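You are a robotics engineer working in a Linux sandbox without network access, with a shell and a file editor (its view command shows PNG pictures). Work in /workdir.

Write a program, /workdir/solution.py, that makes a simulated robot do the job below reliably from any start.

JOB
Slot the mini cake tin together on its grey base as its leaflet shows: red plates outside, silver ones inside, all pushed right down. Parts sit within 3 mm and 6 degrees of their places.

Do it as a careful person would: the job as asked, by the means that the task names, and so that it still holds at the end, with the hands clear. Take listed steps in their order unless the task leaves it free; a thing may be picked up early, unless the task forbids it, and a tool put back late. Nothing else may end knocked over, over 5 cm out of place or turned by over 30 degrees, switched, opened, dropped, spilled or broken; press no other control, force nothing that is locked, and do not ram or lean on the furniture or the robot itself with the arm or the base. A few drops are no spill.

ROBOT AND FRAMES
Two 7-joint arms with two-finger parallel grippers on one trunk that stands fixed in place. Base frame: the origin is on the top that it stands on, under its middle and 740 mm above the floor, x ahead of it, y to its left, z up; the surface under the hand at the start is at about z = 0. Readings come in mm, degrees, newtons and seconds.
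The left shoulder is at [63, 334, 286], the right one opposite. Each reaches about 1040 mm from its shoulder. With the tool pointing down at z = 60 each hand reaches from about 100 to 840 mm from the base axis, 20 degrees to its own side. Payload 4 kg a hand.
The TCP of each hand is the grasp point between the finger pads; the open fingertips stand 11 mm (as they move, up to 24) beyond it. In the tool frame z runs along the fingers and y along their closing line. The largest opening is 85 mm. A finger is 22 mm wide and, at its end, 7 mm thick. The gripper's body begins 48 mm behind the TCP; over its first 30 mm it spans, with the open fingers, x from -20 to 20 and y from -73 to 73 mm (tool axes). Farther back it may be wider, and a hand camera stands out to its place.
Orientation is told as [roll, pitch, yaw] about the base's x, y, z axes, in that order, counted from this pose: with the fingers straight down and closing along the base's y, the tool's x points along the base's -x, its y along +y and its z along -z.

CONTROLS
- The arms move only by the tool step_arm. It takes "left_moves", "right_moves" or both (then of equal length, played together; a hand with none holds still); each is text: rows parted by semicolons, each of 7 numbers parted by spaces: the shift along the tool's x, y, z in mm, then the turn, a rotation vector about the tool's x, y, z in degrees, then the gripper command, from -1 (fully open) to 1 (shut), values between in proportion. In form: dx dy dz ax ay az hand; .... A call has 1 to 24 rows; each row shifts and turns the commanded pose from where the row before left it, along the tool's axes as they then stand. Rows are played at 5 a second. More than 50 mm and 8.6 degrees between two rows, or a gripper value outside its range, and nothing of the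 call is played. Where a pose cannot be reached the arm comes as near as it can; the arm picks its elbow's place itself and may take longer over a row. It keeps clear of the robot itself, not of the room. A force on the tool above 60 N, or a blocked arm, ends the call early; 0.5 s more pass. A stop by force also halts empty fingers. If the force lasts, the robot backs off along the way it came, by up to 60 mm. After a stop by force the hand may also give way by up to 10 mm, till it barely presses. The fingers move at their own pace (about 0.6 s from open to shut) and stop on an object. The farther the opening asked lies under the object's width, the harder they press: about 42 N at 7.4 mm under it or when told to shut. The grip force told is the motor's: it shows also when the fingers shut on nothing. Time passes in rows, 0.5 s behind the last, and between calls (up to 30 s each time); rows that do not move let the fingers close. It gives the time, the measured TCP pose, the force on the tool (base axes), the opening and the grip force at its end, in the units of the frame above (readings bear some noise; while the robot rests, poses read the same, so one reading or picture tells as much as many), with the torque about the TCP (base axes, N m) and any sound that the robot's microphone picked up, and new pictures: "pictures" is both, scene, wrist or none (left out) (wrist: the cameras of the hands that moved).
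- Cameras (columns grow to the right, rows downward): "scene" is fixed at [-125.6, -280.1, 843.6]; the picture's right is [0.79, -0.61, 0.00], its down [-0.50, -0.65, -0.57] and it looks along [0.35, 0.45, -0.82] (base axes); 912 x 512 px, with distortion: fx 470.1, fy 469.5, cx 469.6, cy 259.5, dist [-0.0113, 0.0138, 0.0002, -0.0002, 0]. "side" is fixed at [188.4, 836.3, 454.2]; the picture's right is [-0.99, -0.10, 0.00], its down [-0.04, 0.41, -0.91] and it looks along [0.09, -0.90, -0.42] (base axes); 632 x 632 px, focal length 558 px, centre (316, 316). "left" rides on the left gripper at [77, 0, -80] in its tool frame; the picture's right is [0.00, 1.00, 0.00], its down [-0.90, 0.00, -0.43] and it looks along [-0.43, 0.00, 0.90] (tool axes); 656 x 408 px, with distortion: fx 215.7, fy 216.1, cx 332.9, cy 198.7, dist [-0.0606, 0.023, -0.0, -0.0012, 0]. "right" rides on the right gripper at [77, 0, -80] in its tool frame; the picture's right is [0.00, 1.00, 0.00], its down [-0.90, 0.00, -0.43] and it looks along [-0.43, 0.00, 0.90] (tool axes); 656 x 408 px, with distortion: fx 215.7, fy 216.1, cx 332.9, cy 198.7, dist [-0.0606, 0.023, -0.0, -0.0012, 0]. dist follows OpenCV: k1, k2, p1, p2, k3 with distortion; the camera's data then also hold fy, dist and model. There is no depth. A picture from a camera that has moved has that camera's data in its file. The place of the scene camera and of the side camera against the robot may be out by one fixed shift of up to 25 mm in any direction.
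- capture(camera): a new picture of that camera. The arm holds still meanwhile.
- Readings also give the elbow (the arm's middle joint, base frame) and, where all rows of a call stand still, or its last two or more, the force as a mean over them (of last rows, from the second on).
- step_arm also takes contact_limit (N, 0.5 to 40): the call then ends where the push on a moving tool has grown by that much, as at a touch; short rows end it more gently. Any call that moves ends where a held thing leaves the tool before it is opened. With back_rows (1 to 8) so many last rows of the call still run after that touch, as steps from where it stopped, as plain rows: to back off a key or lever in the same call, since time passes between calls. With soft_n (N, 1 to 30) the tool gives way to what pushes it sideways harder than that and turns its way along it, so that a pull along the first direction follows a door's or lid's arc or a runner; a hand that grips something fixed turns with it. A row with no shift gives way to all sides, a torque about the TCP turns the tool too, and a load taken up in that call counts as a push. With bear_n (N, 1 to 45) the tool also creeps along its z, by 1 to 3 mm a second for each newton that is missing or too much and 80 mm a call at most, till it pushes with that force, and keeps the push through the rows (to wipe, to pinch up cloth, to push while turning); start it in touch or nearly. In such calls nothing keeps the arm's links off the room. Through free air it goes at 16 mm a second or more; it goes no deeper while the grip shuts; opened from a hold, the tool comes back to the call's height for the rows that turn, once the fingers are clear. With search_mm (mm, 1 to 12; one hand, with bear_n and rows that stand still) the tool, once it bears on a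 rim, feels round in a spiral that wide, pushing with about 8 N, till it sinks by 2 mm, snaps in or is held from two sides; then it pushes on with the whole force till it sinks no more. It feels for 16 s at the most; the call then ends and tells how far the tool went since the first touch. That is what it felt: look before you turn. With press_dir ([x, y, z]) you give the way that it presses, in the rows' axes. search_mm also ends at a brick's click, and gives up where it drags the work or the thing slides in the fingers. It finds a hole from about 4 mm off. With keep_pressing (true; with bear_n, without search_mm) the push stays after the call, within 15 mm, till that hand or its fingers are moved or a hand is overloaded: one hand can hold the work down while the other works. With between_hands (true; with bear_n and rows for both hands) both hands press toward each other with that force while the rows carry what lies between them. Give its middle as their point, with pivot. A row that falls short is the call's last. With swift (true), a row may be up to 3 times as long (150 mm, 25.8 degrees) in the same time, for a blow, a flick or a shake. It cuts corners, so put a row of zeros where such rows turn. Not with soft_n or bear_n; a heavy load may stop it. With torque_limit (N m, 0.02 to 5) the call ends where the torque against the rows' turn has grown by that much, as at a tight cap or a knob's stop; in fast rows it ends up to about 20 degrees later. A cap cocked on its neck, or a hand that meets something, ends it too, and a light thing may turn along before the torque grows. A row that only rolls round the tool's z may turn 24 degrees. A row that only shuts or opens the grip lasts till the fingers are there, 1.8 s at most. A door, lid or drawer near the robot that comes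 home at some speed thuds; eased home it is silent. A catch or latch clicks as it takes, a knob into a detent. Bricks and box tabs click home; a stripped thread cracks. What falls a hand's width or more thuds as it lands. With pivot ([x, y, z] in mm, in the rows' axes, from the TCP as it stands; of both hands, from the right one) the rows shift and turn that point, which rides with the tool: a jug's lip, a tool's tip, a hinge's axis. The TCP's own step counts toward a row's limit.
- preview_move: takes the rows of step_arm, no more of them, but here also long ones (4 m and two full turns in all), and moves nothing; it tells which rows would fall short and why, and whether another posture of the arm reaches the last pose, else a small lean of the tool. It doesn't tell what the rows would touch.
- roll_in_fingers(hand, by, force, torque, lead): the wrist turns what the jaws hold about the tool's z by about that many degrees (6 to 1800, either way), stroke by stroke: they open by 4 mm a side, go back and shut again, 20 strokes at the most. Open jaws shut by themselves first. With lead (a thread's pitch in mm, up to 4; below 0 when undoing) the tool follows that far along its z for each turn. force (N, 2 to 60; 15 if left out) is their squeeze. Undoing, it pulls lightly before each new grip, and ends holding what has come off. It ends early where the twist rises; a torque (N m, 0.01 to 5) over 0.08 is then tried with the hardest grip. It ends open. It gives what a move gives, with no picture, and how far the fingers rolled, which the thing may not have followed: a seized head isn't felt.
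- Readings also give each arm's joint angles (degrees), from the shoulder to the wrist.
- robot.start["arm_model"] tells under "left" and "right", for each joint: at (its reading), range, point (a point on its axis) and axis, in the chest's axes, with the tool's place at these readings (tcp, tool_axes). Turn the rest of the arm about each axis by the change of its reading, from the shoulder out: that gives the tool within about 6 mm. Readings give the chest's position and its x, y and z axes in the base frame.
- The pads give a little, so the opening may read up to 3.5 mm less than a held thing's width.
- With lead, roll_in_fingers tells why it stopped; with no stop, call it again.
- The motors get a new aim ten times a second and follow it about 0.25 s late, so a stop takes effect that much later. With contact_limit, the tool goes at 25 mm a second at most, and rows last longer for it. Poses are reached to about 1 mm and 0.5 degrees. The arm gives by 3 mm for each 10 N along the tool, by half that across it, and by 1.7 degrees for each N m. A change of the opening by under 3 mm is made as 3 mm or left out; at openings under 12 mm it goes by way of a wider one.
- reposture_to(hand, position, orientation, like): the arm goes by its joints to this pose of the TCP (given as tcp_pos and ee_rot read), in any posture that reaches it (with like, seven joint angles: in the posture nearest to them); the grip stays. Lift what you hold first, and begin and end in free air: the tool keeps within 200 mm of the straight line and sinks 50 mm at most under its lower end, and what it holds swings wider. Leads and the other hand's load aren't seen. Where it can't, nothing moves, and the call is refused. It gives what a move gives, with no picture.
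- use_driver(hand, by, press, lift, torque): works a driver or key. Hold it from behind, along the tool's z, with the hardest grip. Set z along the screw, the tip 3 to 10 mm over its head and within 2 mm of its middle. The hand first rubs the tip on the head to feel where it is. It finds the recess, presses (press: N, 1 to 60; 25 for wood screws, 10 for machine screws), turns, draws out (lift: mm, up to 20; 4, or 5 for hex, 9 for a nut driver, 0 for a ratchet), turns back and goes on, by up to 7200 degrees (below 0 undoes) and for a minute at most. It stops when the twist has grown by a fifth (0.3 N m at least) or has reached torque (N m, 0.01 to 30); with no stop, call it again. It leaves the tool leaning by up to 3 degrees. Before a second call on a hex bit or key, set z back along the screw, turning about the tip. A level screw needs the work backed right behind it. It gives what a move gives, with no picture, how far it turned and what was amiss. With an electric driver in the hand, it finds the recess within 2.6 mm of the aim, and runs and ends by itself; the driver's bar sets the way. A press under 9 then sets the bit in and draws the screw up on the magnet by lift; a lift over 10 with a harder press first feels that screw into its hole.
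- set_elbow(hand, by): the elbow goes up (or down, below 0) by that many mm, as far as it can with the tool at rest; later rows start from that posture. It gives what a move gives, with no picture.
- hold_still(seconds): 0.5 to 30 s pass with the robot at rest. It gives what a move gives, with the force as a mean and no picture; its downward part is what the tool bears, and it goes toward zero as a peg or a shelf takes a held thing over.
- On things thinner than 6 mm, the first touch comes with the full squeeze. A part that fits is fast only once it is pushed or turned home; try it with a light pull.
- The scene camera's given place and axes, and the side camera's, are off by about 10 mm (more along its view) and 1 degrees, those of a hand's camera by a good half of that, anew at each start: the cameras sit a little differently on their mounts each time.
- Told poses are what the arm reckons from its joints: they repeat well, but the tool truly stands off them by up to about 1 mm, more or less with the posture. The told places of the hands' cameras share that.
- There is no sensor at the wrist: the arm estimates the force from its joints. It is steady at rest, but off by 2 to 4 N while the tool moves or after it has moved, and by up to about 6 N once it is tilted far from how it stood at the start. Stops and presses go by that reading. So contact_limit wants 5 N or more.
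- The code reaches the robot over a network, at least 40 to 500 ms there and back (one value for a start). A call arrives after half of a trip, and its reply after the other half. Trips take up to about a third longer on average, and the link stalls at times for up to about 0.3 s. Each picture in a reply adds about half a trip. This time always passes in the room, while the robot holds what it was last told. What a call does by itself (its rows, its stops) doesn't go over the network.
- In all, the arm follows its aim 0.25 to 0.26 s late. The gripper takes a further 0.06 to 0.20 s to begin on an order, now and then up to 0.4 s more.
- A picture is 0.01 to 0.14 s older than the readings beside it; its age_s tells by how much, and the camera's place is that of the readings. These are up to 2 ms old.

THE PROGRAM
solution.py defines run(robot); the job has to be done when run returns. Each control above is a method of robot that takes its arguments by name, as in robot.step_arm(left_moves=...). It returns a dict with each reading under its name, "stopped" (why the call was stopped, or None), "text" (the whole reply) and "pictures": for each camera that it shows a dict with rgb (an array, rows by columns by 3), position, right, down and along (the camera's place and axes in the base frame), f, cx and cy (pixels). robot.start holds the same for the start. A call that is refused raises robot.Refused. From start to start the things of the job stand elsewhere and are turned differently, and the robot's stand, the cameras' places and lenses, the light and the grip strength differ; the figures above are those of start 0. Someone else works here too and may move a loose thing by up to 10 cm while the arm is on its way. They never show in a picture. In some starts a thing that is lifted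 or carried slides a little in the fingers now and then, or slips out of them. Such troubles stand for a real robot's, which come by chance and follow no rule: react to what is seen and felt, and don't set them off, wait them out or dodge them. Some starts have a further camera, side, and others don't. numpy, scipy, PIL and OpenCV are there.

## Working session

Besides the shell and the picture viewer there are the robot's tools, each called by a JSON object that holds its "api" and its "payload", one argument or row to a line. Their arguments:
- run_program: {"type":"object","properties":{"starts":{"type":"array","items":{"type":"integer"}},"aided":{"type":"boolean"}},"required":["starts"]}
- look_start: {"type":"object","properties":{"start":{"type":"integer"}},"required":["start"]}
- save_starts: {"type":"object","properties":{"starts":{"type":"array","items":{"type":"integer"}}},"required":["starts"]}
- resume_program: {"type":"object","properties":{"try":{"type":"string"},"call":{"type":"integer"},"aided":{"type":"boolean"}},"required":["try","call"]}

Start 0 reads:
clock: 0.0
left_tcp_pos: [490.9, 362.8, 306.6]
left_ee_rot: [0.2, -0.2, -0.1]
left_wrist_force: [0.0, 0.0, 0.0]
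left_torque: [0.0, 0.0, 0.0]
left_gripper_width: 85.2
left_grip_force: 0.1
left_joint angles: [35.5, 23.7, 59.5, 87.3, -20.4, 80.5, -154.8]
left_elbow: [207.0, 236.1, 668.7]
right_tcp_pos: [373.5, -42.8, 309.3]
right_ee_rot: [0.1, 0.0, 0.1]
right_wrist_force: [0.0, 0.0, 0.0]
right_torque: [0.0, 0.0, 0.0]
right_gripper_width: 85.2
right_grip_force: 0.1
right_joint angles: [36.0, 16.8, -8.6, 86.4, 2.5, 77.0, 135.3]
right_elbow: [160.9, -264.0, 689.1]
chest position: [-0.1, 0.0, 285.7]
chest axes: [[1.0, 0.0, 0.0], [0.0, 1.0, 0.0], [0.0, 0.0, 1.0]]
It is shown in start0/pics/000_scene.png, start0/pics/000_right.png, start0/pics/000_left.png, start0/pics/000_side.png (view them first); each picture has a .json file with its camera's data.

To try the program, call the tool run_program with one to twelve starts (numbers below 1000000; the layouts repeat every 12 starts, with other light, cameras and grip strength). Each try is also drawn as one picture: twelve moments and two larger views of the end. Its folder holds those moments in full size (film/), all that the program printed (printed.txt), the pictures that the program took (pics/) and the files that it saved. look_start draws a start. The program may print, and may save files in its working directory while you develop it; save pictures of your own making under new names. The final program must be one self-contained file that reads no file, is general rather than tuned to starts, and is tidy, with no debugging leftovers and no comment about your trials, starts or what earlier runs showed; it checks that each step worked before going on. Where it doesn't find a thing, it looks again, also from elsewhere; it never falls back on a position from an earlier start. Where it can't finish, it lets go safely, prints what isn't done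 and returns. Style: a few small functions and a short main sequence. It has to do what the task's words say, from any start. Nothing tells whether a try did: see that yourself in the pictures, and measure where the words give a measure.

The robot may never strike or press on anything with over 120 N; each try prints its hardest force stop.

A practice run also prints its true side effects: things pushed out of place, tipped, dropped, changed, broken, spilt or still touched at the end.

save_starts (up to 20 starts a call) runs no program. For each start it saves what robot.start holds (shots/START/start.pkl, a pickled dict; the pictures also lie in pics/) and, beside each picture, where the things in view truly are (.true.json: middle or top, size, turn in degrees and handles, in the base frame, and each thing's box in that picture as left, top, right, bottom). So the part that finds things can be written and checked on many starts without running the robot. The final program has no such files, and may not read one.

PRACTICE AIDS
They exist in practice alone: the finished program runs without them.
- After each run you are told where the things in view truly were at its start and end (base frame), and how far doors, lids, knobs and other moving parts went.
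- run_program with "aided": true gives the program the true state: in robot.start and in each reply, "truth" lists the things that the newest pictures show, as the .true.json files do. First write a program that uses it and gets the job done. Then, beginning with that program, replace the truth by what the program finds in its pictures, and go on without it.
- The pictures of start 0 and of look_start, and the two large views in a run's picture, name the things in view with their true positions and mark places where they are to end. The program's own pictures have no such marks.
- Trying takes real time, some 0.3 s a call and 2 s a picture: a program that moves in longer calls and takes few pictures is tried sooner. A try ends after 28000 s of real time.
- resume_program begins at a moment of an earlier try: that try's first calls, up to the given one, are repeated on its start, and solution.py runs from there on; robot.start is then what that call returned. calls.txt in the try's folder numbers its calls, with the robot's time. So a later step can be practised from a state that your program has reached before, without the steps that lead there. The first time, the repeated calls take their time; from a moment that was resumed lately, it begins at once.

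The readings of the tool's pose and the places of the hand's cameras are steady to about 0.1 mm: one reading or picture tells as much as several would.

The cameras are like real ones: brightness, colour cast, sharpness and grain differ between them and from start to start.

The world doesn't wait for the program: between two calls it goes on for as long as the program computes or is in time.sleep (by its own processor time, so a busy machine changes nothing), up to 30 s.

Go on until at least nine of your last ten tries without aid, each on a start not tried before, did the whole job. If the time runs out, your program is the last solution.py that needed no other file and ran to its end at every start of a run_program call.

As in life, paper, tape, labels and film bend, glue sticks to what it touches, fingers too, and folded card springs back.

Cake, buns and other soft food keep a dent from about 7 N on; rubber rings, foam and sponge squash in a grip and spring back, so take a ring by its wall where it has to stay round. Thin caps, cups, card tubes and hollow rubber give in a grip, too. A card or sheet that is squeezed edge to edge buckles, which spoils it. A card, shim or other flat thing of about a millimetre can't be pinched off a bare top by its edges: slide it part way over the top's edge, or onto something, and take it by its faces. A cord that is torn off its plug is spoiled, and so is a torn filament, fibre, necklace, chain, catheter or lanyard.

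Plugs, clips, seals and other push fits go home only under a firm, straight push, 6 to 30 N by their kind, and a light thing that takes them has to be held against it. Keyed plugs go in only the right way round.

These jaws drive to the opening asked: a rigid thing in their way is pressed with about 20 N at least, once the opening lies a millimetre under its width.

```bash
cd /workdir; ls -laR . | head -50; cat start0/pics/*.json
```

```text
.:
total 16
drwxr-xr-x  4 agent agent 4096 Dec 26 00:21 .
drwxr-xr-x 22 root  root  4096 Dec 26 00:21 ..
drwxr-xr-x  2 agent agent 4096 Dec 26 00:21 pics
drwxr-xr-x  3 agent agent 4096 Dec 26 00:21 start0

./pics:
total 8
drwxr-xr-x 2 agent agent 4096 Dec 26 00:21 .
drwxr-xr-x 4 agent agent 4096 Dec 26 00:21 ..

./start0:
total 12
drwxr-xr-x 3 agent agent 4096 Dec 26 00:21 .
drwxr-xr-x 4 agent agent 4096 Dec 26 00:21 ..
drwxr-xr-x 2 agent agent 4096 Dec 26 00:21 pics

./start0/pics:
total 2048
drwxr-xr-x 2 agent agent   4096 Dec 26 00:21 .
drwxr-xr-x 3 agent agent   4096 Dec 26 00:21 ..
-rw-r--r-- 1 agent agent    267 Jan  1  1970 000_left.json
-rw-r--r-- 1 agent agent 345597 Jan  1  1970 000_left.png
-rw-r--r-- 1 agent agent    268 Jan  1  1970 000_right.json
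-rw-r--r-- 1 agent agent 392589 Jan  1  1970 000_right.png
-rw-r--r-- 1 agent agent    276 Jan  1  1970 000_scene.json
-rw-r--r-- 1 agent agent 672867 Jan  1  1970 000_scene.png
-rw-r--r-- 1 agent agent    192 Jan  1  1970 000_side.json
-rw-r--r-- 1 agent agent 651420 Jan  1  1970 000_side.png
{"position": [414.3, 361.8, 386.9], "right": [-0.0004, 1.0, 0.0035], "down": [0.901, -0.0011, 0.4339], "along": [0.4339, 0.0033, -0.901], "f": 215.7, "cx": 332.9, "cy": 198.7, "fy": 216.1, "dist": [-0.0606, 0.023, -0.0, -0.0012, 0], "model": "radial", "age_s": 0.101}{"position": [296.6, -43.5, 389.7], "right": [-0.0028, 1.0, 0.0012], "down": [0.9022, 0.0019, 0.4315], "along": [0.4315, 0.0023, -0.9022], "f": 215.7, "cx": 332.9, "cy": 198.7, "fy": 216.1, "dist": [-0.0606, 0.023, -0.0, -0.0012, 0], "model": "radial", "age_s": 0.097}{"position": [-125.6, -280.1, 843.6], "right": [0.7898, -0.6133, 0.0], "down": [-0.5029, -0.6476, -0.5725], "along": [0.3511, 0.4521, -0.8199], "f": 470.1, "cx": 469.6, "cy": 259.5, "fy": 469.5, "dist": [-0.0113, 0.0138, 0.0002, -0.0002, 0], "model": "radial", "age_s": 0.086}{"position": [188.4, 836.3, 454.2], "right": [-0.995, -0.1, 0.0], "down": [-0.0417, 0.4145, -0.9091], "along": [0.0909, -0.9045, -0.4166], "f": 557.5, "cx": 316.0, "cy": 316.0, "age_s": 0.083}
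```

View /workdir/start0/pics/000_scene.png

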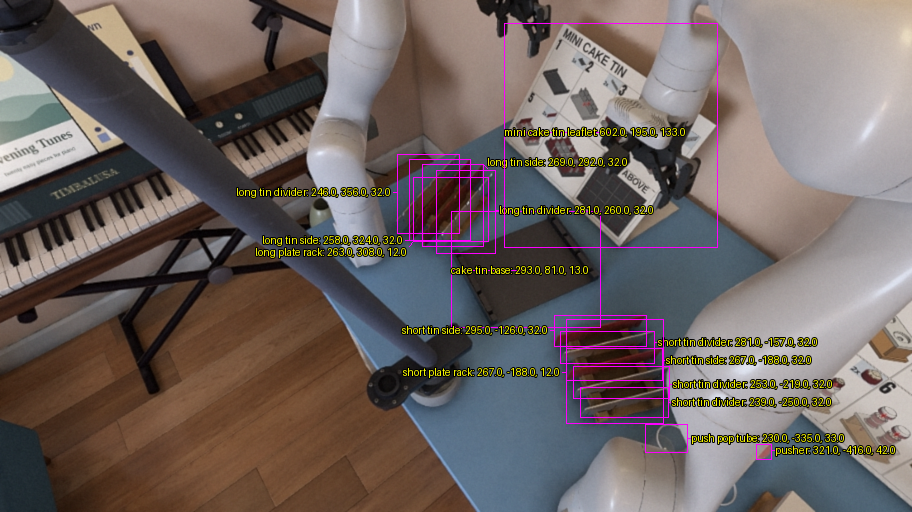

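View /workdir/start0/pics/000_right.png

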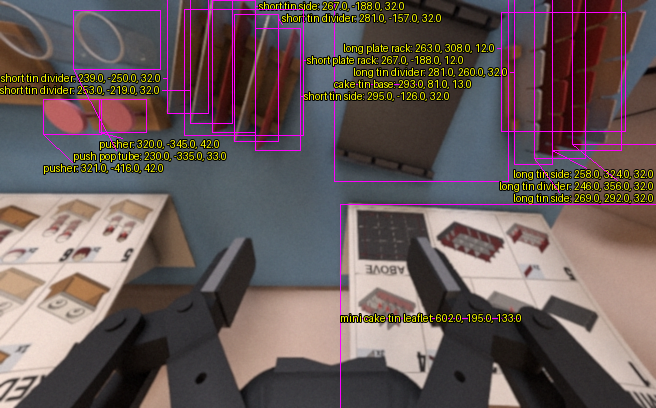

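View /workdir/start0/pics/000_left.png

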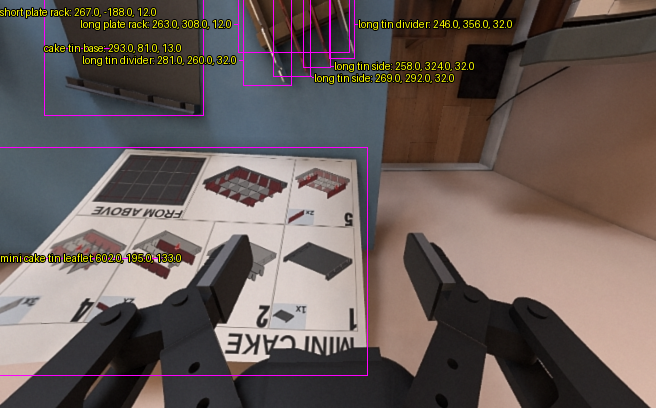

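View /workdir/start0/pics/000_side.png

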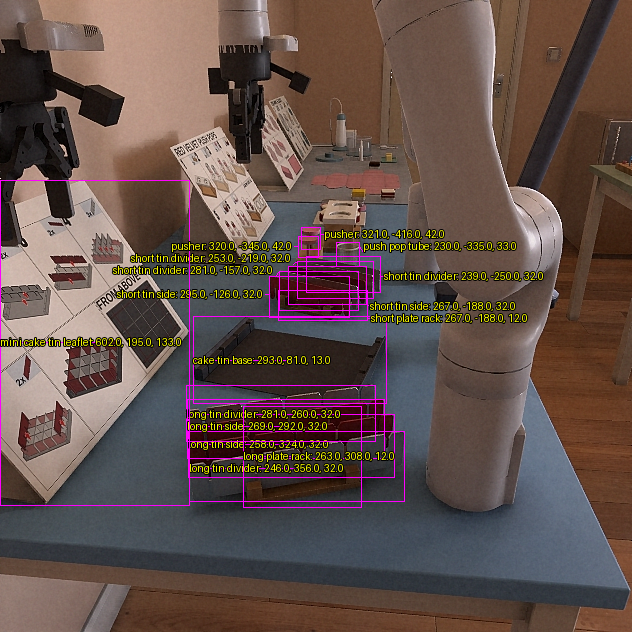

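{"api": "save_starts", "payload": {
  "starts": [0,1,2,3,4,5,6,7,8,9,10,11]
}}

```text
shots/0: start.pkl, pics/000_scene.true.json, pics/000_right.true.json, pics/000_left.true.json, pics/000_side.true.json
shots/1: start.pkl, pics/000_scene.true.json, pics/000_right.true.json, pics/000_left.true.json, pics/000_side.true.json
shots/2: start.pkl, pics/000_scene.true.json, pics/000_right.true.json, pics/000_left.true.json, pics/000_side.true.json
shots/3: start.pkl, pics/000_scene.true.json, pics/000_right.true.json, pics/000_left.true.json, pics/000_side.true.json
shots/4: start.pkl, pics/000_scene.true.json, pics/000_right.true.json, pics/000_left.true.json, pics/000_side.true.json
shots/5: start.pkl, pics/000_scene.true.json, pics/000_right.true.json, pics/000_left.true.json, pics/000_side.true.json
shots/6: start.pkl, pics/000_scene.true.json, pics/000_right.true.json, pics/000_left.true.json, pics/000_side.true.json
shots/7: start.pkl, pics/000_scene.true.json, pics/000_right.true.json, pics/000_left.true.json, pics/000_side.true.json
shots/8: start.pkl, pics/000_scene.true.json, pics/000_right.true.json, pics/000_left.true.json, pics/000_side.true.json
shots/9: start.pkl, pics/000_scene.true.json, pics/000_right.true.json, pics/000_left.true.json, pics/000_side.true.json
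shots/10: start.pkl, pics/000_scene.true.json, pics/000_right.true.json, pics/000_left.true.json, pics/000_side.true.json
shots/11: start.pkl, pics/000_scene.true.json, pics/000_right.true.json, pics/000_left.true.json, pics/000_side.true.json
```

```bash
cd /workdir; nproc; free -g; python3 -c "import numpy,scipy,cv2,PIL,sys;print(sys.version,numpy.__version__,scipy.__version__,cv2.__version__)"; pip list 2>/dev/null
```

```text
2
               total        used        free      shared  buff/cache   available
Mem:               3           0           3           0           0           3
Swap:              0           0           0
3.13.15 (main, Aug  5 2026, 12:25:43) [GCC 15.3.0] 2.3.5 1.16.1 4.12.0
```

```bash
cd /workdir; ls shots/*/pics | head -40; cat shots/0/pics/000_scene.true.json; python3 -c "
import pickle
d=pickle.load(open('shots/0/start.pkl','rb'))
for k,v in d.items():
    if k=='pictures':
        for c,p in v.items(): print(c,{a:(b if a!='rgb' else b.shape) for a,b in p.items()})
    else: print(k,v)
"
```

```text
shots/0/pics:
000_left.json
000_left.png
000_left.true.json
000_right.json
000_right.png
000_right.true.json
000_scene.json
000_scene.png
000_scene.true.json
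000_side.json
000_side.png
000_side.true.json

shots/1/pics:
000_left.json
000_left.png
000_left.true.json
000_right.json
000_right.png
000_right.true.json
000_scene.json
000_scene.png
000_scene.true.json
000_side.json
000_side.png
000_side.true.json

shots/10/pics:
000_left.json
000_left.png
000_left.true.json
000_right.json
000_right.png
000_right.true.json
000_scene.json
000_scene.png
000_scene.true.json
000_side.json
000_side.png
{"time_s": 0.0, "things": [{"name": "cake tin base", "centre": [293.0, 81.0, 13.0], "size": [252.0, 186.0, 26.0], "yaw": -13.0, "tilt": 0, "foot_top_z": [0.0, 26.0], "box": [451, 211, 600, 327]}, {"name": "long tin side", "centre": [258.0, 324.0, 32.0], "size": [240.0, 2.0, 48.0], "yaw": 20.0, "tilt": 0, "foot_top_z": [8.0, 56.0], "box": [409, 159, 470, 240]}, {"name": "long tin divider", "centre": [246.0, 356.0, 32.0], "size": [240.0, 2.0, 48.0], "yaw": 20.0, "tilt": 0, "foot_top_z": [8.0, 56.0], "box": [397, 154, 459, 233]}, {"name": "long tin divider", "centre": [281.0, 260.0, 32.0], "size": [240.0, 2.0, 48.0], "yaw": 20.0, "tilt": 0, "foot_top_z": [8.0, 56.0], "box": [436, 170, 495, 253]}, {"name": "long tin side", "centre": [269.0, 292.0, 32.0], "size": [240.0, 2.0, 48.0], "yaw": 20.0, "tilt": 0, "foot_top_z": [8.0, 56.0], "box": [422, 164, 483, 246]}, {"name": "short tin side", "centre": [267.0, -188.0, 32.0], "size": [174.0, 2.0, 48.0], "yaw": -24.0, "tilt": 0, "foot_top_z": [8.0, 56.0], "box": [566, 348, 662, 380]}, {"name": "short tin divider", "centre": [239.0, -250.0, 32.0], "size": [174.0, 2.0, 48.0], "yaw": -24.0, "tilt": 0, "foot_top_z": [8.0, 56.0], "box": [580, 387, 668, 417]}, {"name": "short tin divider", "centre": [281.0, -157.0, 32.0], "size": [174.0, 2.0, 48.0], "yaw": -24.0, "tilt": 0, "foot_top_z": [8.0, 56.0], "box":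 [560, 331, 654, 363]}, {"name": "short tin divider", "centre": [253.0, -219.0, 32.0], "size": [174.0, 2.0, 48.0], "yaw": -24.0, "tilt": 0, "foot_top_z": [8.0, 56.0], "box": [573, 366, 669, 398]}, {"name": "short tin side", "centre": [295.0, -126.0, 32.0], "size": [174.0, 2.0, 48.0], "yaw": -24.0, "tilt": 0, "foot_top_z": [8.0, 56.0], "box": [554, 315, 646, 346]}, {"name": "mini cake tin leaflet", "centre": [602.0, 195.0, 133.0], "size": [420.0, 193.0, 265.0], "yaw": -94.0, "tilt": 0, "foot_top_z": [0.0, 265.0], "box": [504, 23, 717, 247]}, {"name": "short plate rack", "centre": [267.0, -188.0, 12.0], "size": [120.0, 168.0, 24.0], "yaw": -24.0, "tilt": 0, "foot_top_z": [0.0, 24.0], "box": [566, 319, 663, 423]}, {"name": "long plate rack", "centre": [263.0, 308.0, 12.0], "size": [130.0, 134.0, 24.0], "yaw": 20.0, "tilt": 0, "foot_top_z": [0.0, 24.0], "box": [413, 177, 488, 241]}, {"name": "pusher", "centre": [320.0, -345.0, 42.0], "size": [43.0, 43.0, 71.0], "yaw": -90.0, "tilt": 2, "foot_top_z": [5.0, 78.0]}, {"name": "push pop tube", "centre": [230.0, -335.0, 33.0], "size": [50.0, 50.0, 66.0], "yaw": -90.0, "tilt": 0, "foot_top_z": [0.0, 66.0], "box": [645, 424, 687, 452]}, {"name": "pusher", "centre": [321.0, -416.0, 42.0], "size": [43.0, 43.0, 71.0], "yaw": -90.0, "tilt": 1, "foot_top_z": [5.0, 78.0], "box": [756, 444, 771, 459]}]}stopped None
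text clock: 0.0
left_tcp_pos: [490.9, 362.8, 306.6]
left_ee_rot: [0.2, -0.2, -0.1]
left_wrist_force: [0.0, 0.0, 0.0]
left_torque: [0.0, 0.0, 0.0]
left_gripper_width: 85.2
left_grip_force: 0.1
left_joint angles: [35.5, 23.7, 59.5, 87.3, -20.4, 80.5, -154.8]
left_elbow: [207.0, 236.1, 668.7]
right_tcp_pos: [373.5, -42.8, 309.3]
right_ee_rot: [0.1, 0.0, 0.1]
right_wrist_force: [0.0, 0.0, 0.0]
right_torque: [0.0, 0.0, 0.0]
right_gripper_width: 85.2
right_grip_force: 0.1
right_joint angles: [36.0, 16.8, -8.6, 86.4, 2.5, 77.0, 135.3]
right_elbow: [160.9, -264.0, 689.1]
chest position: [-0.1, 0.0, 285.7]
chest axes: [[1.0, 0.0, 0.0], [0.0, 1.0, 0.0], [0.0, 0.0, 1.0]]
clock 0.0
left_tcp_pos [490.9, 362.8, 306.6]
left_ee_rot [0.2, -0.2, -0.1]
left_wrist_force [0.0, 0.0, 0.0]
left_torque [0.0, 0.0, 0.0]
left_gripper_width 85.2
left_grip_force 0.1
left_joint angles [35.5, 23.7, 59.5, 87.3, -20.4, 80.5, -154.8]
left_elbow [207.0, 236.1, 668.7]
right_tcp_pos [373.5, -42.8, 309.3]
right_ee_rot [0.1, 0.0, 0.1]
right_wrist_force [0.0, 0.0, 0.0]
right_torque [0.0, 0.0, 0.0]
right_gripper_width 85.2
right_grip_force 0.1
right_joint angles [36.0, 16.8, -8.6, 86.4, 2.5, 77.0, 135.3]
right_elbow [160.9, -264.0, 689.1]
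chest position [-0.1, 0.0, 285.7]
chest axes [[1.0, 0.0, 0.0], [0.0, 1.0, 0.0], [0.0, 0.0, 1.0]]
scene {'position': array([-125.6, -280.1,  843.6]), 'right': array([ 0.7898, -0.6133,  0.    ]), 'down': array([-0.5029, -0.6476, -0.5725]), 'along': array([ 0.3511,  0.4521, -0.8199]), 'f': 470.1, 'cx': 469.6, 'cy': 259.5, 'fy': 469.5, 'dist': array([-0.0113,  0.0138,  0.0002, -0.0002,  0.    ]), 'model': 'radial', 'age_s': 0.086, 'rgb': (512, 912, 3)}
right {'position': array([296.6, -43.5, 389.7]), 'right': array([-0.0028,  1.    ,  0.0012]), 'down': array([0.9022, 0.0019, 0.4315]), 'along': array([ 0.4315,  0.0023, -0.9022]), 'f': 215.7, 'cx': 332.9, 'cy': 198.7, 'fy': 216.1, 'dist': array([-0.0606,  0.023 , -0.    , -0.0012,  0.    ]), 'model': 'radial', 'age_s': 0.097, 'rgb': (408, 656, 3)}
left {'position': array([414.3, 361.8, 386.9]), 'right': array([-4.0e-04,  1.0e+00,  3.5e-03]), 'down': array([ 0.901 , -0.0011,  0.4339]), 'along': array([ 0.4339,  0.0033, -0.901 ]), 'f': 215.7, 'cx': 332.9, 'cy': 198.7, 'fy': 216.1, 'dist': array([-0.0606,  0.023 , -0.    , -0.0012,  0.    ]), 'model': 'radial', 'age_s': 0.101, 'rgb': (408, 656, 3)}
side {'position': array([188.4, 836.3, 454.2]), 'right': array([-0.995, -0.1  ,  0.   ]), 'down': array([-0.0417,  0.4145, -0.9091]), 'along': array([ 0.0909, -0.9045, -0.4166]), 'f': 557.5, 'cx': 316.0, 'cy': 316.0, 'age_s': 0.083, 'rgb': (632, 632, 3)}
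arm_model {'left': {'at': [35.53, 23.67, 59.48, 87.31, -20.43, 80.5, -154.8], 'range': [[-175.0, 175.0], [-126.0, 126.0], [-175.0, 175.0], [2.0, 145.0], [-175.0, 175.0], [-117.0, 117.0], [-175.0, 175.0]], 'point': [[60.0, 330.0, -128.3], [63.1, 334.4, 0.0], [135.6, 290.5, 192.7], [206.5, 235.8, 383.2], [394.9, 317.7, 347.5], [489.7, 362.0, 330.5], [490.3, 362.3, 163.0]], 'axis': [[0.0, 0.0, -1.0], [0.5812, 0.8138, 0.0], [0.3267, -0.2333, 0.9159], [-0.347, 0.8718, 0.3459], [0.8935, 0.4194, -0.1607], [-0.4247, 0.9053, 0.0014], [0.0033, 0.0032, -1.0]], 'slides': [False, False, False, False, False, False, False], 'tcp': [490.8, 362.8, 21.0], 'tool_axes': [[-1.0, 0.0013, -0.0033], [0.0013, 1.0, 0.0032], [0.0033, 0.0032, -1.0]]}, 'right': {'at': [35.97, 16.76, -8.63, 86.39, 2.54, 76.97, 135.26], 'range': [[-175.0, 175.0], [-126.0, 126.0], [-175.0, 175.0], [2.0, 145.0], [-175.0, 175.0], [-117.0, 117.0], [-175.0, 175.0]], 'point': [[60.0, -330.0, -128.3], [63.2, -334.4, 0.0], [116.0, -303.9, 201.5], [160.7, -263.7, 403.2], [300.3, -116.0, 356.7], [373.4, -43.1, 333.0], [373.4, -42.8, 165.5]], 'axis': [[0.0, 0.0, 1.0], [-0.5873, 0.8094, 0.0], [-0.2334, -0.1694, -0.9575], [-0.697, 0.7158, 0.0433], [-0.6914, -0.6868, 0.2242], [-0.7047, 0.7095, 0.0001], [-0.0008, -0.0009, 1.0]], 'slides': [False, False, False, False, False, False, False], 'tcp': [373.5, -42.7, 23.5], 'tool_axes': [[-1.0, -0.0013, -0.0008], [-0.0013, 1.0, 0.0009], [0.0008, 0.0009, -1.0]]}}
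```

View /workdir/shots/0/pics/000_scene.png

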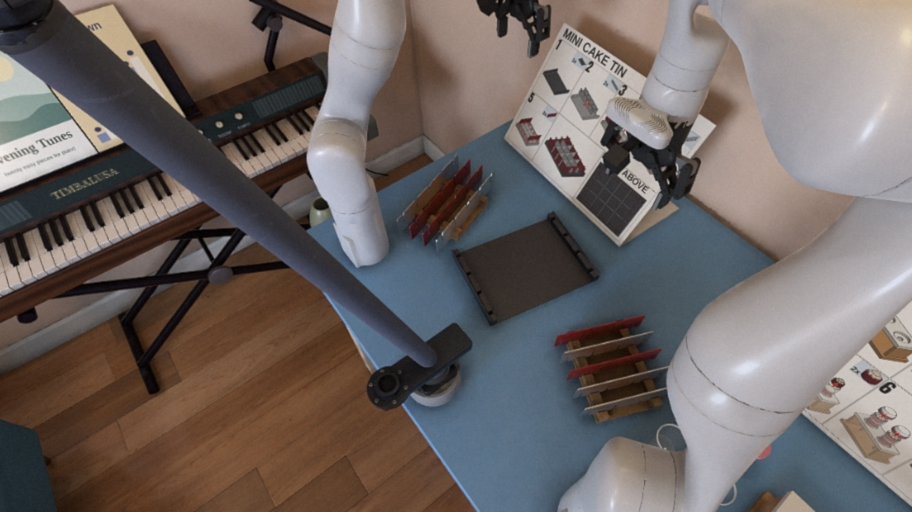

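View /workdir/shots/0/pics/000_side.png

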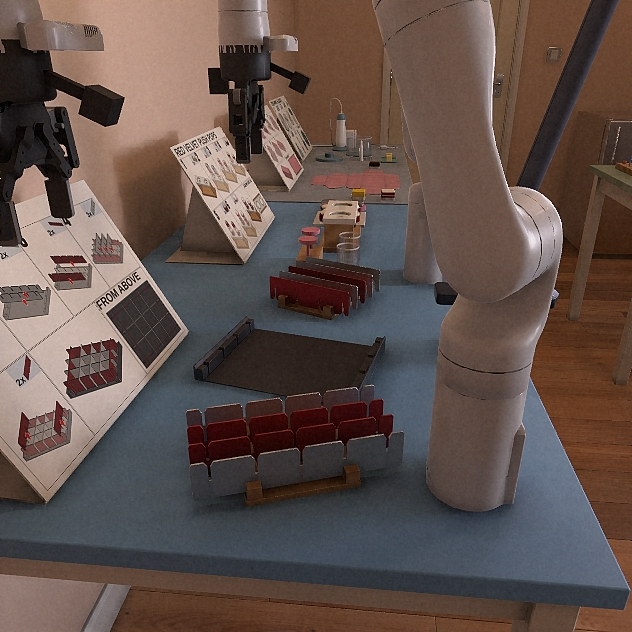

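```bash
cd /workdir; cat > montage.py <<'E'
import sys,cv2,numpy as np
def montage(files,cols,out,scale=1.0):
    ims=[cv2.imread(f) if isinstance(f,str) else f for f in files]
    ims=[cv2.resize(i,None,fx=scale,fy=scale,interpolation=cv2.INTER_AREA if scale<1 else cv2.INTER_CUBIC) for i in ims]
    h=max(i.shape[0] for i in ims);w=max(i.shape[1] for i in ims)
    rows=(len(ims)+cols-1)//cols
    M=np.zeros((rows*h,cols*w,3),np.uint8)
    for k,i in enumerate(ims):
        M[k//cols*h:k//cols*h+i.shape[0],k%cols*w:k%cols*w+i.shape[1]]=i
    cv2.imwrite(out,M)
if __name__=='__main__':
    montage(sys.argv[4:],int(sys.argv[2]),sys.argv[1],float(sys.argv[3]))
E
mkdir -p v; python3 montage.py v/a.png 2 1 shots/{1,2,3,4,5,6}/pics/000_scene.png; python3 montage.py v/b.png 2 1 shots/{7,8,9,10,11}/pics/000_scene.png
python3 - <<'E'
import json,pickle
for s in range(12):
    d=pickle.load(open(f'shots/{s}/start.pkl','rb'))
    print('---',s,d['left_tcp_pos'],d['right_tcp_pos'],d['chest position'],list(d['pictures']),d['pictures']['scene']['position'], d['pictures']['left']['f'])
    T=json.load(open(f'shots/{s}/pics/000_scene.true.json'))['things']
    for t in T:
        print('  ',t['name'],t.get('centre'),t['size'],t['yaw'],t.get('tilt'))
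E
```

```text
--- 0 [490.9, 362.8, 306.6] [373.5, -42.8, 309.3] [-0.1, 0.0, 285.7] ['scene', 'right', 'left', 'side'] [-125.6 -280.1  843.6] 215.7
   cake tin base [293.0, 81.0, 13.0] [252.0, 186.0, 26.0] -13.0 0
   long tin side [258.0, 324.0, 32.0] [240.0, 2.0, 48.0] 20.0 0
   long tin divider [246.0, 356.0, 32.0] [240.0, 2.0, 48.0] 20.0 0
   long tin divider [281.0, 260.0, 32.0] [240.0, 2.0, 48.0] 20.0 0
   long tin side [269.0, 292.0, 32.0] [240.0, 2.0, 48.0] 20.0 0
   short tin side [267.0, -188.0, 32.0] [174.0, 2.0, 48.0] -24.0 0
   short tin divider [239.0, -250.0, 32.0] [174.0, 2.0, 48.0] -24.0 0
   short tin divider [281.0, -157.0, 32.0] [174.0, 2.0, 48.0] -24.0 0
   short tin divider [253.0, -219.0, 32.0] [174.0, 2.0, 48.0] -24.0 0
   short tin side [295.0, -126.0, 32.0] [174.0, 2.0, 48.0] -24.0 0
   mini cake tin leaflet [602.0, 195.0, 133.0] [420.0, 193.0, 265.0] -94.0 0
   short plate rack [267.0, -188.0, 12.0] [120.0, 168.0, 24.0] -24.0 0
   long plate rack [263.0, 308.0, 12.0] [130.0, 134.0, 24.0] 20.0 0
   pusher [320.0, -345.0, 42.0] [43.0, 43.0, 71.0] -90.0 2
   push pop tube [230.0, -335.0, 33.0] [50.0, 50.0, 66.0] -90.0 0
   pusher [321.0, -416.0, 42.0] [43.0, 43.0, 71.0] -90.0 1
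--- 1 [437.0, 143.5, 281.6] [481.7, -251.5, 338.0] [0.1, -0.1, 285.8] ['scene', 'right', 'left', 'side'] [-166.5 -303.2  802.9] 215.7
   cake tin base [290.0, 12.0, 13.0] [252.0, 186.0, 26.0] -86.0 0
   long tin side [290.0, 267.0, 32.0] [240.0, 2.0, 48.0] -3.0 0
   long tin divider [292.0, 301.0, 32.0] [240.0, 2.0, 48.0] -3.0 0
   long tin divider [286.0, 199.0, 32.0] [240.0, 2.0, 48.0] -3.0 0
   long tin side [288.0, 233.0, 32.0] [240.0, 2.0, 48.0] -3.0 0
   short tin side [236.0, -225.0, 32.0] [174.0, 2.0, 48.0] -2.0 0
   short tin divider [234.0, -293.0, 32.0] [174.0, 2.0, 48.0] -2.0 0
   short tin divider [238.0, -191.0, 32.0] [174.0, 2.0, 48.0] -2.0 0
   short tin divider [235.0, -259.0, 32.0] [174.0, 2.0, 48.0] -2.0 0
   short tin side [239.0, -157.0, 32.0] [174.0, 2.0, 48.0] -2.0 0
   mini cake tin leaflet [572.0, 101.0, 133.0] [420.0, 193.0, 265.0] -96.0 0
   long plate rack [289.0, 250.0, 12.0] [130.0, 134.0, 24.0] -3.0 0
   pusher [320.0, -395.0, 42.0] [43.0, 43.0, 71.0] -90.0 2
   pusher [321.0, -466.0, 42.0] [43.0, 43.0, 71.0] -90.0 1
   pusher block [320.0, -430.0, 16.0] [110.0, 50.0, 32.0] -90.0 0
   short plate rack [236.0, -225.0, 12.0] [120.0, 168.0, 24.0] -2.0 0
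--- 2 [430.8, 330.8, 273.2] [451.3, -83.5, 258.5] [0.1, 0.2, 285.8] ['scene', 'right', 'left', 'side'] [ -51.5 -352.4  831.8] 215.7
   cake tin base [345.0, 74.0, 13.0] [252.0, 186.0, 26.0] 75.0 0
   long tin side [337.0, 326.0, 32.0] [240.0, 2.0, 48.0] 0.0 0
   long tin divider [337.0, 360.0, 32.0] [240.0, 2.0, 48.0] 0.0 0
   long tin divider [337.0, 258.0, 32.0] [240.0, 2.0, 48.0] 0.0 0
   long tin side [337.0, 292.0, 32.0] [240.0, 2.0, 48.0] 0.0 0
   short tin side [247.0, -193.0, 32.0] [174.0, 2.0, 48.0] -5.0 0
   short tin divider [241.0, -261.0, 32.0] [174.0, 2.0, 48.0] -5.0 0
   short tin divider [250.0, -159.0, 32.0] [174.0, 2.0, 48.0] -5.0 0
   short tin divider [244.0, -227.0, 32.0] [174.0, 2.0, 48.0] -5.0 0
   short tin side [253.0, -125.0, 32.0] [174.0, 2.0, 48.0] -5.0 0
   long plate rack [337.0, 309.0, 12.0] [130.0, 134.0, 24.0] 0.0 0
   mini cake tin leaflet [602.0, 155.0, 133.0] [420.0, 193.0, 265.0] -90.0 0
   short plate rack [247.0, -193.0, 12.0] [120.0, 168.0, 24.0] -5.0 0
   pusher [320.0, -345.0, 42.0] [43.0, 43.0, 71.0] -90.0 2
   pusher block [320.0, -380.0, 16.0] [110.0, 50.0, 32.0] -90.0 0
   pusher [321.0, -416.0, 42.0] [43.0, 43.0, 71.0] -90.0 1
--- 3 [472.2, 268.6, 307.7] [439.4, -136.6, 243.9] [-0.1, -0.1, 286.0] ['scene', 'right', 'left', 'side'] [250.5 609.  687.5] 215.7
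   cake tin base [318.0, 40.0, 13.0] [252.0, 186.0, 26.0] 177.0 0
   long tin side [340.0, 271.0, 32.0] [240.0, 2.0, 48.0] -4.0 0
   long tin divider [343.0, 305.0, 32.0] [240.0, 2.0, 48.0] -4.0 0
   long tin divider [336.0, 203.0, 32.0] [240.0, 2.0, 48.0] -4.0 0
   long tin side [338.0, 237.0, 32.0] [240.0, 2.0, 48.0] -4.0 0
   short tin side [383.0, -189.0, 32.0] [174.0, 2.0, 48.0] -8.0 0
   short tin divider [373.0, -257.0, 32.0] [174.0, 2.0, 48.0] -8.0 0
   short tin divider [388.0, -156.0, 32.0] [174.0, 2.0, 48.0] -8.0 0
   short tin divider [378.0, -223.0, 32.0] [174.0, 2.0, 48.0] -8.0 0
   short tin side [393.0, -122.0, 32.0] [174.0, 2.0, 48.0] -8.0 0
   short plate rack [383.0, -189.0, 12.0] [120.0, 168.0, 24.0] -8.0 0
   mini cake tin leaflet [608.0, 30.0, 133.0] [420.0, 193.0, 265.0] -89.0 0
   pusher [320.0, -345.0, 42.0] [43.0, 43.0, 71.0] -90.0 2
   long plate rack [339.0, 254.0, 12.0] [130.0, 134.0, 24.0] -4.0 0
   pusher [321.0, -416.0, 42.0] [43.0, 43.0, 71.0] -90.0 1
   pusher block [320.0, -380.0, 16.0] [110.0, 50.0, 32.0] -90.0 0
--- 4 [500.4, 378.0, 271.5] [451.0, -89.0, 279.2] [0.0, -0.0, 285.9] ['scene', 'right', 'left', 'side'] [195.7 696.4 718.1] 215.7
   cake tin base [292.0, 91.0, 13.0] [252.0, 186.0, 26.0] 154.0 0
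   long tin side [303.0, 375.0, 32.0] [240.0, 2.0, 48.0] 4.0 0
   long tin divider [301.0, 409.0, 32.0] [240.0, 2.0, 48.0] 4.0 0
   long tin divider [308.0, 307.0, 32.0] [240.0, 2.0, 48.0] 4.0 0
   long tin side [305.0, 341.0, 32.0] [240.0, 2.0, 48.0] 4.0 0
   short tin side [372.0, -152.0, 32.0] [174.0, 2.0, 48.0] -6.0 0
   short tin divider [365.0, -220.0, 32.0] [174.0, 2.0, 48.0] -6.0 0
   short tin divider [375.0, -118.0, 32.0] [174.0, 2.0, 48.0] -6.0 0
   short tin divider [369.0, -186.0, 32.0] [174.0, 2.0, 48.0] -6.0 0
   short tin side [378.0, -85.0, 32.0] [174.0, 2.0, 48.0] -6.0 0
   mini cake tin leaflet [602.0, 64.0, 133.0] [420.0, 193.0, 265.0] -91.0 0
   short plate rack [372.0, -152.0, 12.0] [120.0, 168.0, 24.0] -6.0 0
   long plate rack [304.0, 358.0, 12.0] [130.0, 134.0, 24.0] 4.0 0
   pusher [320.0, -345.0, 42.0] [43.0, 43.0, 71.0] -90.0 2
   pusher [321.0, -416.0, 42.0] [43.0, 43.0, 71.0] -90.0 1
   pusher block [320.0, -380.0, 16.0] [110.0, 50.0, 32.0] -90.0 0
--- 5 [412.1, 203.1, 312.5] [433.5, -153.3, 328.3] [-0.2, 0.0, 285.9] ['scene', 'right', 'left', 'side'] [ 323.8 -598.6  685.3] 215.7
   cake tin base [252.0, 24.0, 13.0] [252.0, 186.0, 26.0] -76.0 0
   long tin side [253.0, 322.0, 32.0] [240.0, 2.0, 48.0] 4.0 0
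   long tin divider [251.0, 356.0, 32.0] [240.0, 2.0, 48.0] 4.0 0
   long tin divider [257.0, 254.0, 32.0] [240.0, 2.0, 48.0] 4.0 0
   long tin side [255.0, 288.0, 32.0] [240.0, 2.0, 48.0] 4.0 0
   short tin side [316.0, -233.0, 32.0] [174.0, 2.0, 48.0] 9.0 0
   short tin divider [327.0, -300.0, 32.0] [174.0, 2.0, 48.0] 9.0 0
   short tin divider [311.0, -199.0, 32.0] [174.0, 2.0, 48.0] 9.0 0
   short tin divider [322.0, -266.0, 32.0] [174.0, 2.0, 48.0] 9.0 0
   short tin side [305.0, -166.0, 32.0] [174.0, 2.0, 48.0] 9.0 0
   mini cake tin leaflet [515.0, 54.0, 133.0] [420.0, 193.0, 265.0] -88.0 0
   short plate rack [316.0, -233.0, 12.0] [120.0, 168.0, 24.0] 9.0 0
   long plate rack [254.0, 305.0, 12.0] [130.0, 134.0, 24.0] 4.0 0
   pusher [270.0, -395.0, 42.0] [43.0, 43.0, 71.0] -90.0 2
   pusher [271.0, -466.0, 42.0] [43.0, 43.0, 71.0] -90.0 1
   pusher block [270.0, -430.0, 16.0] [110.0, 50.0, 32.0] -90.0 0
--- 6 [509.2, 367.2, 270.1] [366.3, -84.7, 338.2] [-0.0, 0.1, 285.8] ['scene', 'right', 'left', 'side'] [149.5 948.5 925. ] 215.7
   cake tin base [302.0, 70.0, 13.0] [252.0, 186.0, 26.0] -173.0 0
   long tin side [347.0, 329.0, 32.0] [240.0, 2.0, 48.0] -13.0 0
   long tin divider [354.0, 362.0, 32.0] [240.0, 2.0, 48.0] -13.0 0
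   long tin divider [331.0, 263.0, 32.0] [240.0, 2.0, 48.0] -13.0 0
   long tin side [339.0, 296.0, 32.0] [240.0, 2.0, 48.0] -13.0 0
   short tin side [381.0, -188.0, 32.0] [174.0, 2.0, 48.0] -39.0 0
   short tin divider [339.0, -241.0, 32.0] [174.0, 2.0, 48.0] -39.0 0
   short tin divider [403.0, -161.0, 32.0] [174.0, 2.0, 48.0] -39.0 0
   short tin divider [360.0, -214.0, 32.0] [174.0, 2.0, 48.0] -39.0 0
   short tin side [424.0, -135.0, 32.0] [174.0, 2.0, 48.0] -39.0 0
   long plate rack [343.0, 313.0, 12.0] [130.0, 134.0, 24.0] -13.0 0
   mini cake tin leaflet [610.0, 97.0, 133.0] [420.0, 193.0, 265.0] -89.0 0
   short plate rack [381.0, -188.0, 12.0] [120.0, 168.0, 24.0] -39.0 0
   pusher [320.0, -345.0, 42.0] [43.0, 43.0, 71.0] -90.0 2
   push pop tube [230.0, -335.0, 33.0] [50.0, 50.0, 66.0] -90.0 0
   pusher [321.0, -416.0, 42.0] [43.0, 43.0, 71.0] -90.0 1
--- 7 [499.7, 462.9, 315.8] [446.9, -106.9, 324.8] [0.1, -0.0, 286.0] ['scene', 'right', 'left', 'side'] [340.  808.9 671.2] 215.7
   cake tin base [276.0, 76.0, 13.0] [252.0, 186.0, 26.0] 27.0 0
   long tin side [278.0, 376.0, 32.0] [240.0, 2.0, 48.0] -2.0 0
   long tin divider [279.0, 410.0, 32.0] [240.0, 2.0, 48.0] -2.0 0
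   long tin divider [275.0, 308.0, 32.0] [240.0, 2.0, 48.0] -2.0 0
   long tin side [277.0, 342.0, 32.0] [240.0, 2.0, 48.0] -2.0 0
   short tin side [276.0, -179.0, 32.0] [174.0, 2.0, 48.0] 15.0 0
   short tin divider [293.0, -245.0, 32.0] [174.0, 2.0, 48.0] 15.0 0
   short tin divider [267.0, -147.0, 32.0] [174.0, 2.0, 48.0] 15.0 0
   short tin divider [284.0, -212.0, 32.0] [174.0, 2.0, 48.0] 15.0 0
   short tin side [258.0, -114.0, 32.0] [174.0, 2.0, 48.0] 15.0 0
   mini cake tin leaflet [590.0, 86.0, 133.0] [420.0, 193.0, 265.0] -91.0 0
   short plate rack [276.0, -179.0, 12.0] [120.0, 168.0, 24.0] 15.0 0
   pusher [320.0, -345.0, 42.0] [43.0, 43.0, 71.0] -90.0 2
   long plate rack [277.0, 359.0, 12.0] [130.0, 134.0, 24.0] -2.0 0
   pusher [321.0, -416.0, 42.0] [43.0, 43.0, 71.0] -90.0 1
   pusher block [320.0, -380.0, 16.0] [110.0, 50.0, 32.0] -90.0 0
--- 8 [461.6, 287.1, 327.5] [443.3, -122.0, 279.1] [-0.2, 0.0, 285.9] ['scene', 'right', 'left', 'side'] [-155.1  738.1 1027.5] 215.7
   cake tin base [317.0, 65.0, 13.0] [252.0, 186.0, 26.0] -84.0 0
   long tin side [292.0, 353.0, 32.0] [240.0, 2.0, 48.0] 0.0 0
   long tin divider [292.0, 387.0, 32.0] [240.0, 2.0, 48.0] 0.0 0
   long tin divider [293.0, 285.0, 32.0] [240.0, 2.0, 48.0] 0.0 0
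   long tin side [293.0, 319.0, 32.0] [240.0, 2.0, 48.0] 0.0 0
   short tin side [379.0, -206.0, 32.0] [174.0, 2.0, 48.0] 15.0 0
   short tin divider [397.0, -271.0, 32.0] [174.0, 2.0, 48.0] 15.0 0
   short tin divider [370.0, -173.0, 32.0] [174.0, 2.0, 48.0] 15.0 0
   short tin divider [388.0, -238.0, 32.0] [174.0, 2.0, 48.0] 15.0 0
   short tin side [361.0, -140.0, 32.0] [174.0, 2.0, 48.0] 15.0 0
   short plate rack [379.0, -206.0, 12.0] [120.0, 168.0, 24.0] 15.0 0
   mini cake tin leaflet [563.0, 157.0, 133.0] [420.0, 193.0, 265.0] -89.0 0
   pusher [320.0, -345.0, 42.0] [43.0, 43.0, 71.0] -90.0 2
   long plate rack [293.0, 336.0, 12.0] [130.0, 134.0, 24.0] 0.0 0
   pusher [321.0, -416.0, 42.0] [43.0, 43.0, 71.0] -90.0 1
   pusher block [320.0, -380.0, 16.0] [110.0, 50.0, 32.0] -90.0 0
--- 9 [478.5, 257.5, 282.4] [368.9, -73.8, 330.8] [0.0, 0.0, 286.0] ['scene', 'right', 'left', 'side'] [-448.8  952.2 1285.1] 215.7
   cake tin base [303.0, 55.0, 13.0] [252.0, 186.0, 26.0] -90.0 0
   long tin side [329.0, 308.0, 32.0] [240.0, 2.0, 48.0] -22.0 0
   long tin divider [341.0, 339.0, 32.0] [240.0, 2.0, 48.0] -22.0 0
   long tin divider [303.0, 244.0, 32.0] [240.0, 2.0, 48.0] -22.0 0
   long tin side [316.0, 276.0, 32.0] [240.0, 2.0, 48.0] -22.0 0
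   short tin side [226.0, -200.0, 32.0] [174.0, 2.0, 48.0] 17.0 0
   short tin divider [246.0, -265.0, 32.0] [174.0, 2.0, 48.0] 17.0 0
   short tin divider [215.0, -168.0, 32.0] [174.0, 2.0, 48.0] 17.0 0
   short tin divider [236.0, -233.0, 32.0] [174.0, 2.0, 48.0] 17.0 0
   short tin side [205.0, -135.0, 32.0] [174.0, 2.0, 48.0] 17.0 0
   mini cake tin leaflet [567.0, 40.0, 133.0] [420.0, 193.0, 265.0] -90.0 0
   long plate rack [322.0, 292.0, 12.0] [130.0, 134.0, 24.0] -22.0 0
   short plate rack [226.0, -200.0, 12.0] [120.0, 168.0, 24.0] 17.0 0
   pusher [270.0, -395.0, 42.0] [43.0, 43.0, 71.0] -90.0 2
--- 10 [423.9, 178.4, 339.6] [499.2, -335.2, 244.2] [0.1, -0.1, 285.8] ['scene', 'right', 'left', 'side'] [  38.2 -457.9  861.5] 215.7
   cake tin base [295.0, 15.0, 13.0] [252.0, 186.0, 26.0] -83.0 0
   long tin side [234.0, 278.0, 32.0] [240.0, 2.0, 48.0] -16.0 0
   long tin divider [243.0, 311.0, 32.0] [240.0, 2.0, 48.0] -16.0 0
   long tin divider [215.0, 213.0, 32.0] [240.0, 2.0, 48.0] -16.0 0
   long tin side [225.0, 245.0, 32.0] [240.0, 2.0, 48.0] -16.0 0
   short tin side [345.0, -253.0, 32.0] [174.0, 2.0, 48.0] -12.0 0
   short tin divider [331.0, -319.0, 32.0] [174.0, 2.0, 48.0] -12.0 0
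   short tin divider [352.0, -219.0, 32.0] [174.0, 2.0, 48.0] -12.0 0
   short tin divider [338.0, -286.0, 32.0] [174.0, 2.0, 48.0] -12.0 0
   short tin side [359.0, -186.0, 32.0] [174.0, 2.0, 48.0] -12.0 0
   short plate rack [345.0, -253.0, 12.0] [120.0, 168.0, 24.0] -12.0 0
   pusher [270.0, -395.0, 42.0] [43.0, 43.0, 71.0] -90.0 2
   mini cake tin leaflet [560.0, 64.0, 133.0] [420.0, 193.0, 265.0] -88.0 0
   pusher [271.0, -466.0, 42.0] [43.0, 43.0, 71.0] -90.0 1
   push pop leaflet [519.0, -630.0, 133.0] [420.0, 193.0, 265.0] -90.0 0
   pusher block [270.0, -430.0, 16.0] [110.0, 50.0, 32.0] -90.0 0
--- 11 [537.0, 208.6, 250.5] [443.1, -122.4, 252.0] [0.2, -0.2, 285.8] ['scene', 'right', 'left', 'side'] [474.6 656.7 662.5] 215.7
   cake tin base [238.0, 25.0, 13.0] [252.0, 186.0, 26.0] -83.0 0
   long tin side [265.0, 297.0, 32.0] [240.0, 2.0, 48.0] -21.0 0
   long tin divider [278.0, 329.0, 32.0] [240.0, 2.0, 48.0] -21.0 0
   long tin divider [241.0, 234.0, 32.0] [240.0, 2.0, 48.0] -21.0 0
   long tin side [253.0, 265.0, 32.0] [240.0, 2.0, 48.0] -21.0 0
   short tin side [291.0, -230.0, 32.0] [174.0, 2.0, 48.0] -14.0 0
   short tin divider [274.0, -296.0, 32.0] [174.0, 2.0, 48.0] -14.0 0
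   short tin divider [299.0, -197.0, 32.0] [174.0, 2.0, 48.0] -14.0 0
   short tin divider [282.0, -263.0, 32.0] [174.0, 2.0, 48.0] -14.0 0
   short tin side [307.0, -164.0, 32.0] [174.0, 2.0, 48.0] -14.0 0
   mini cake tin leaflet [516.0, -35.0, 133.0] [420.0, 193.0, 265.0] -90.0 0
   short plate rack [291.0, -230.0, 12.0] [120.0, 168.0, 24.0] -14.0 0
   pusher [270.0, -395.0, 42.0] [43.0, 43.0, 71.0] -90.0 2
   long plate rack [259.0, 281.0, 12.0] [130.0, 134.0, 24.0] -21.0 0
   pusher block [270.0, -430.0, 16.0] [110.0, 50.0, 32.0] -90.0 0
   pusher [271.0, -466.0, 42.0] [43.0, 43.0, 71.0] -90.0 1
```

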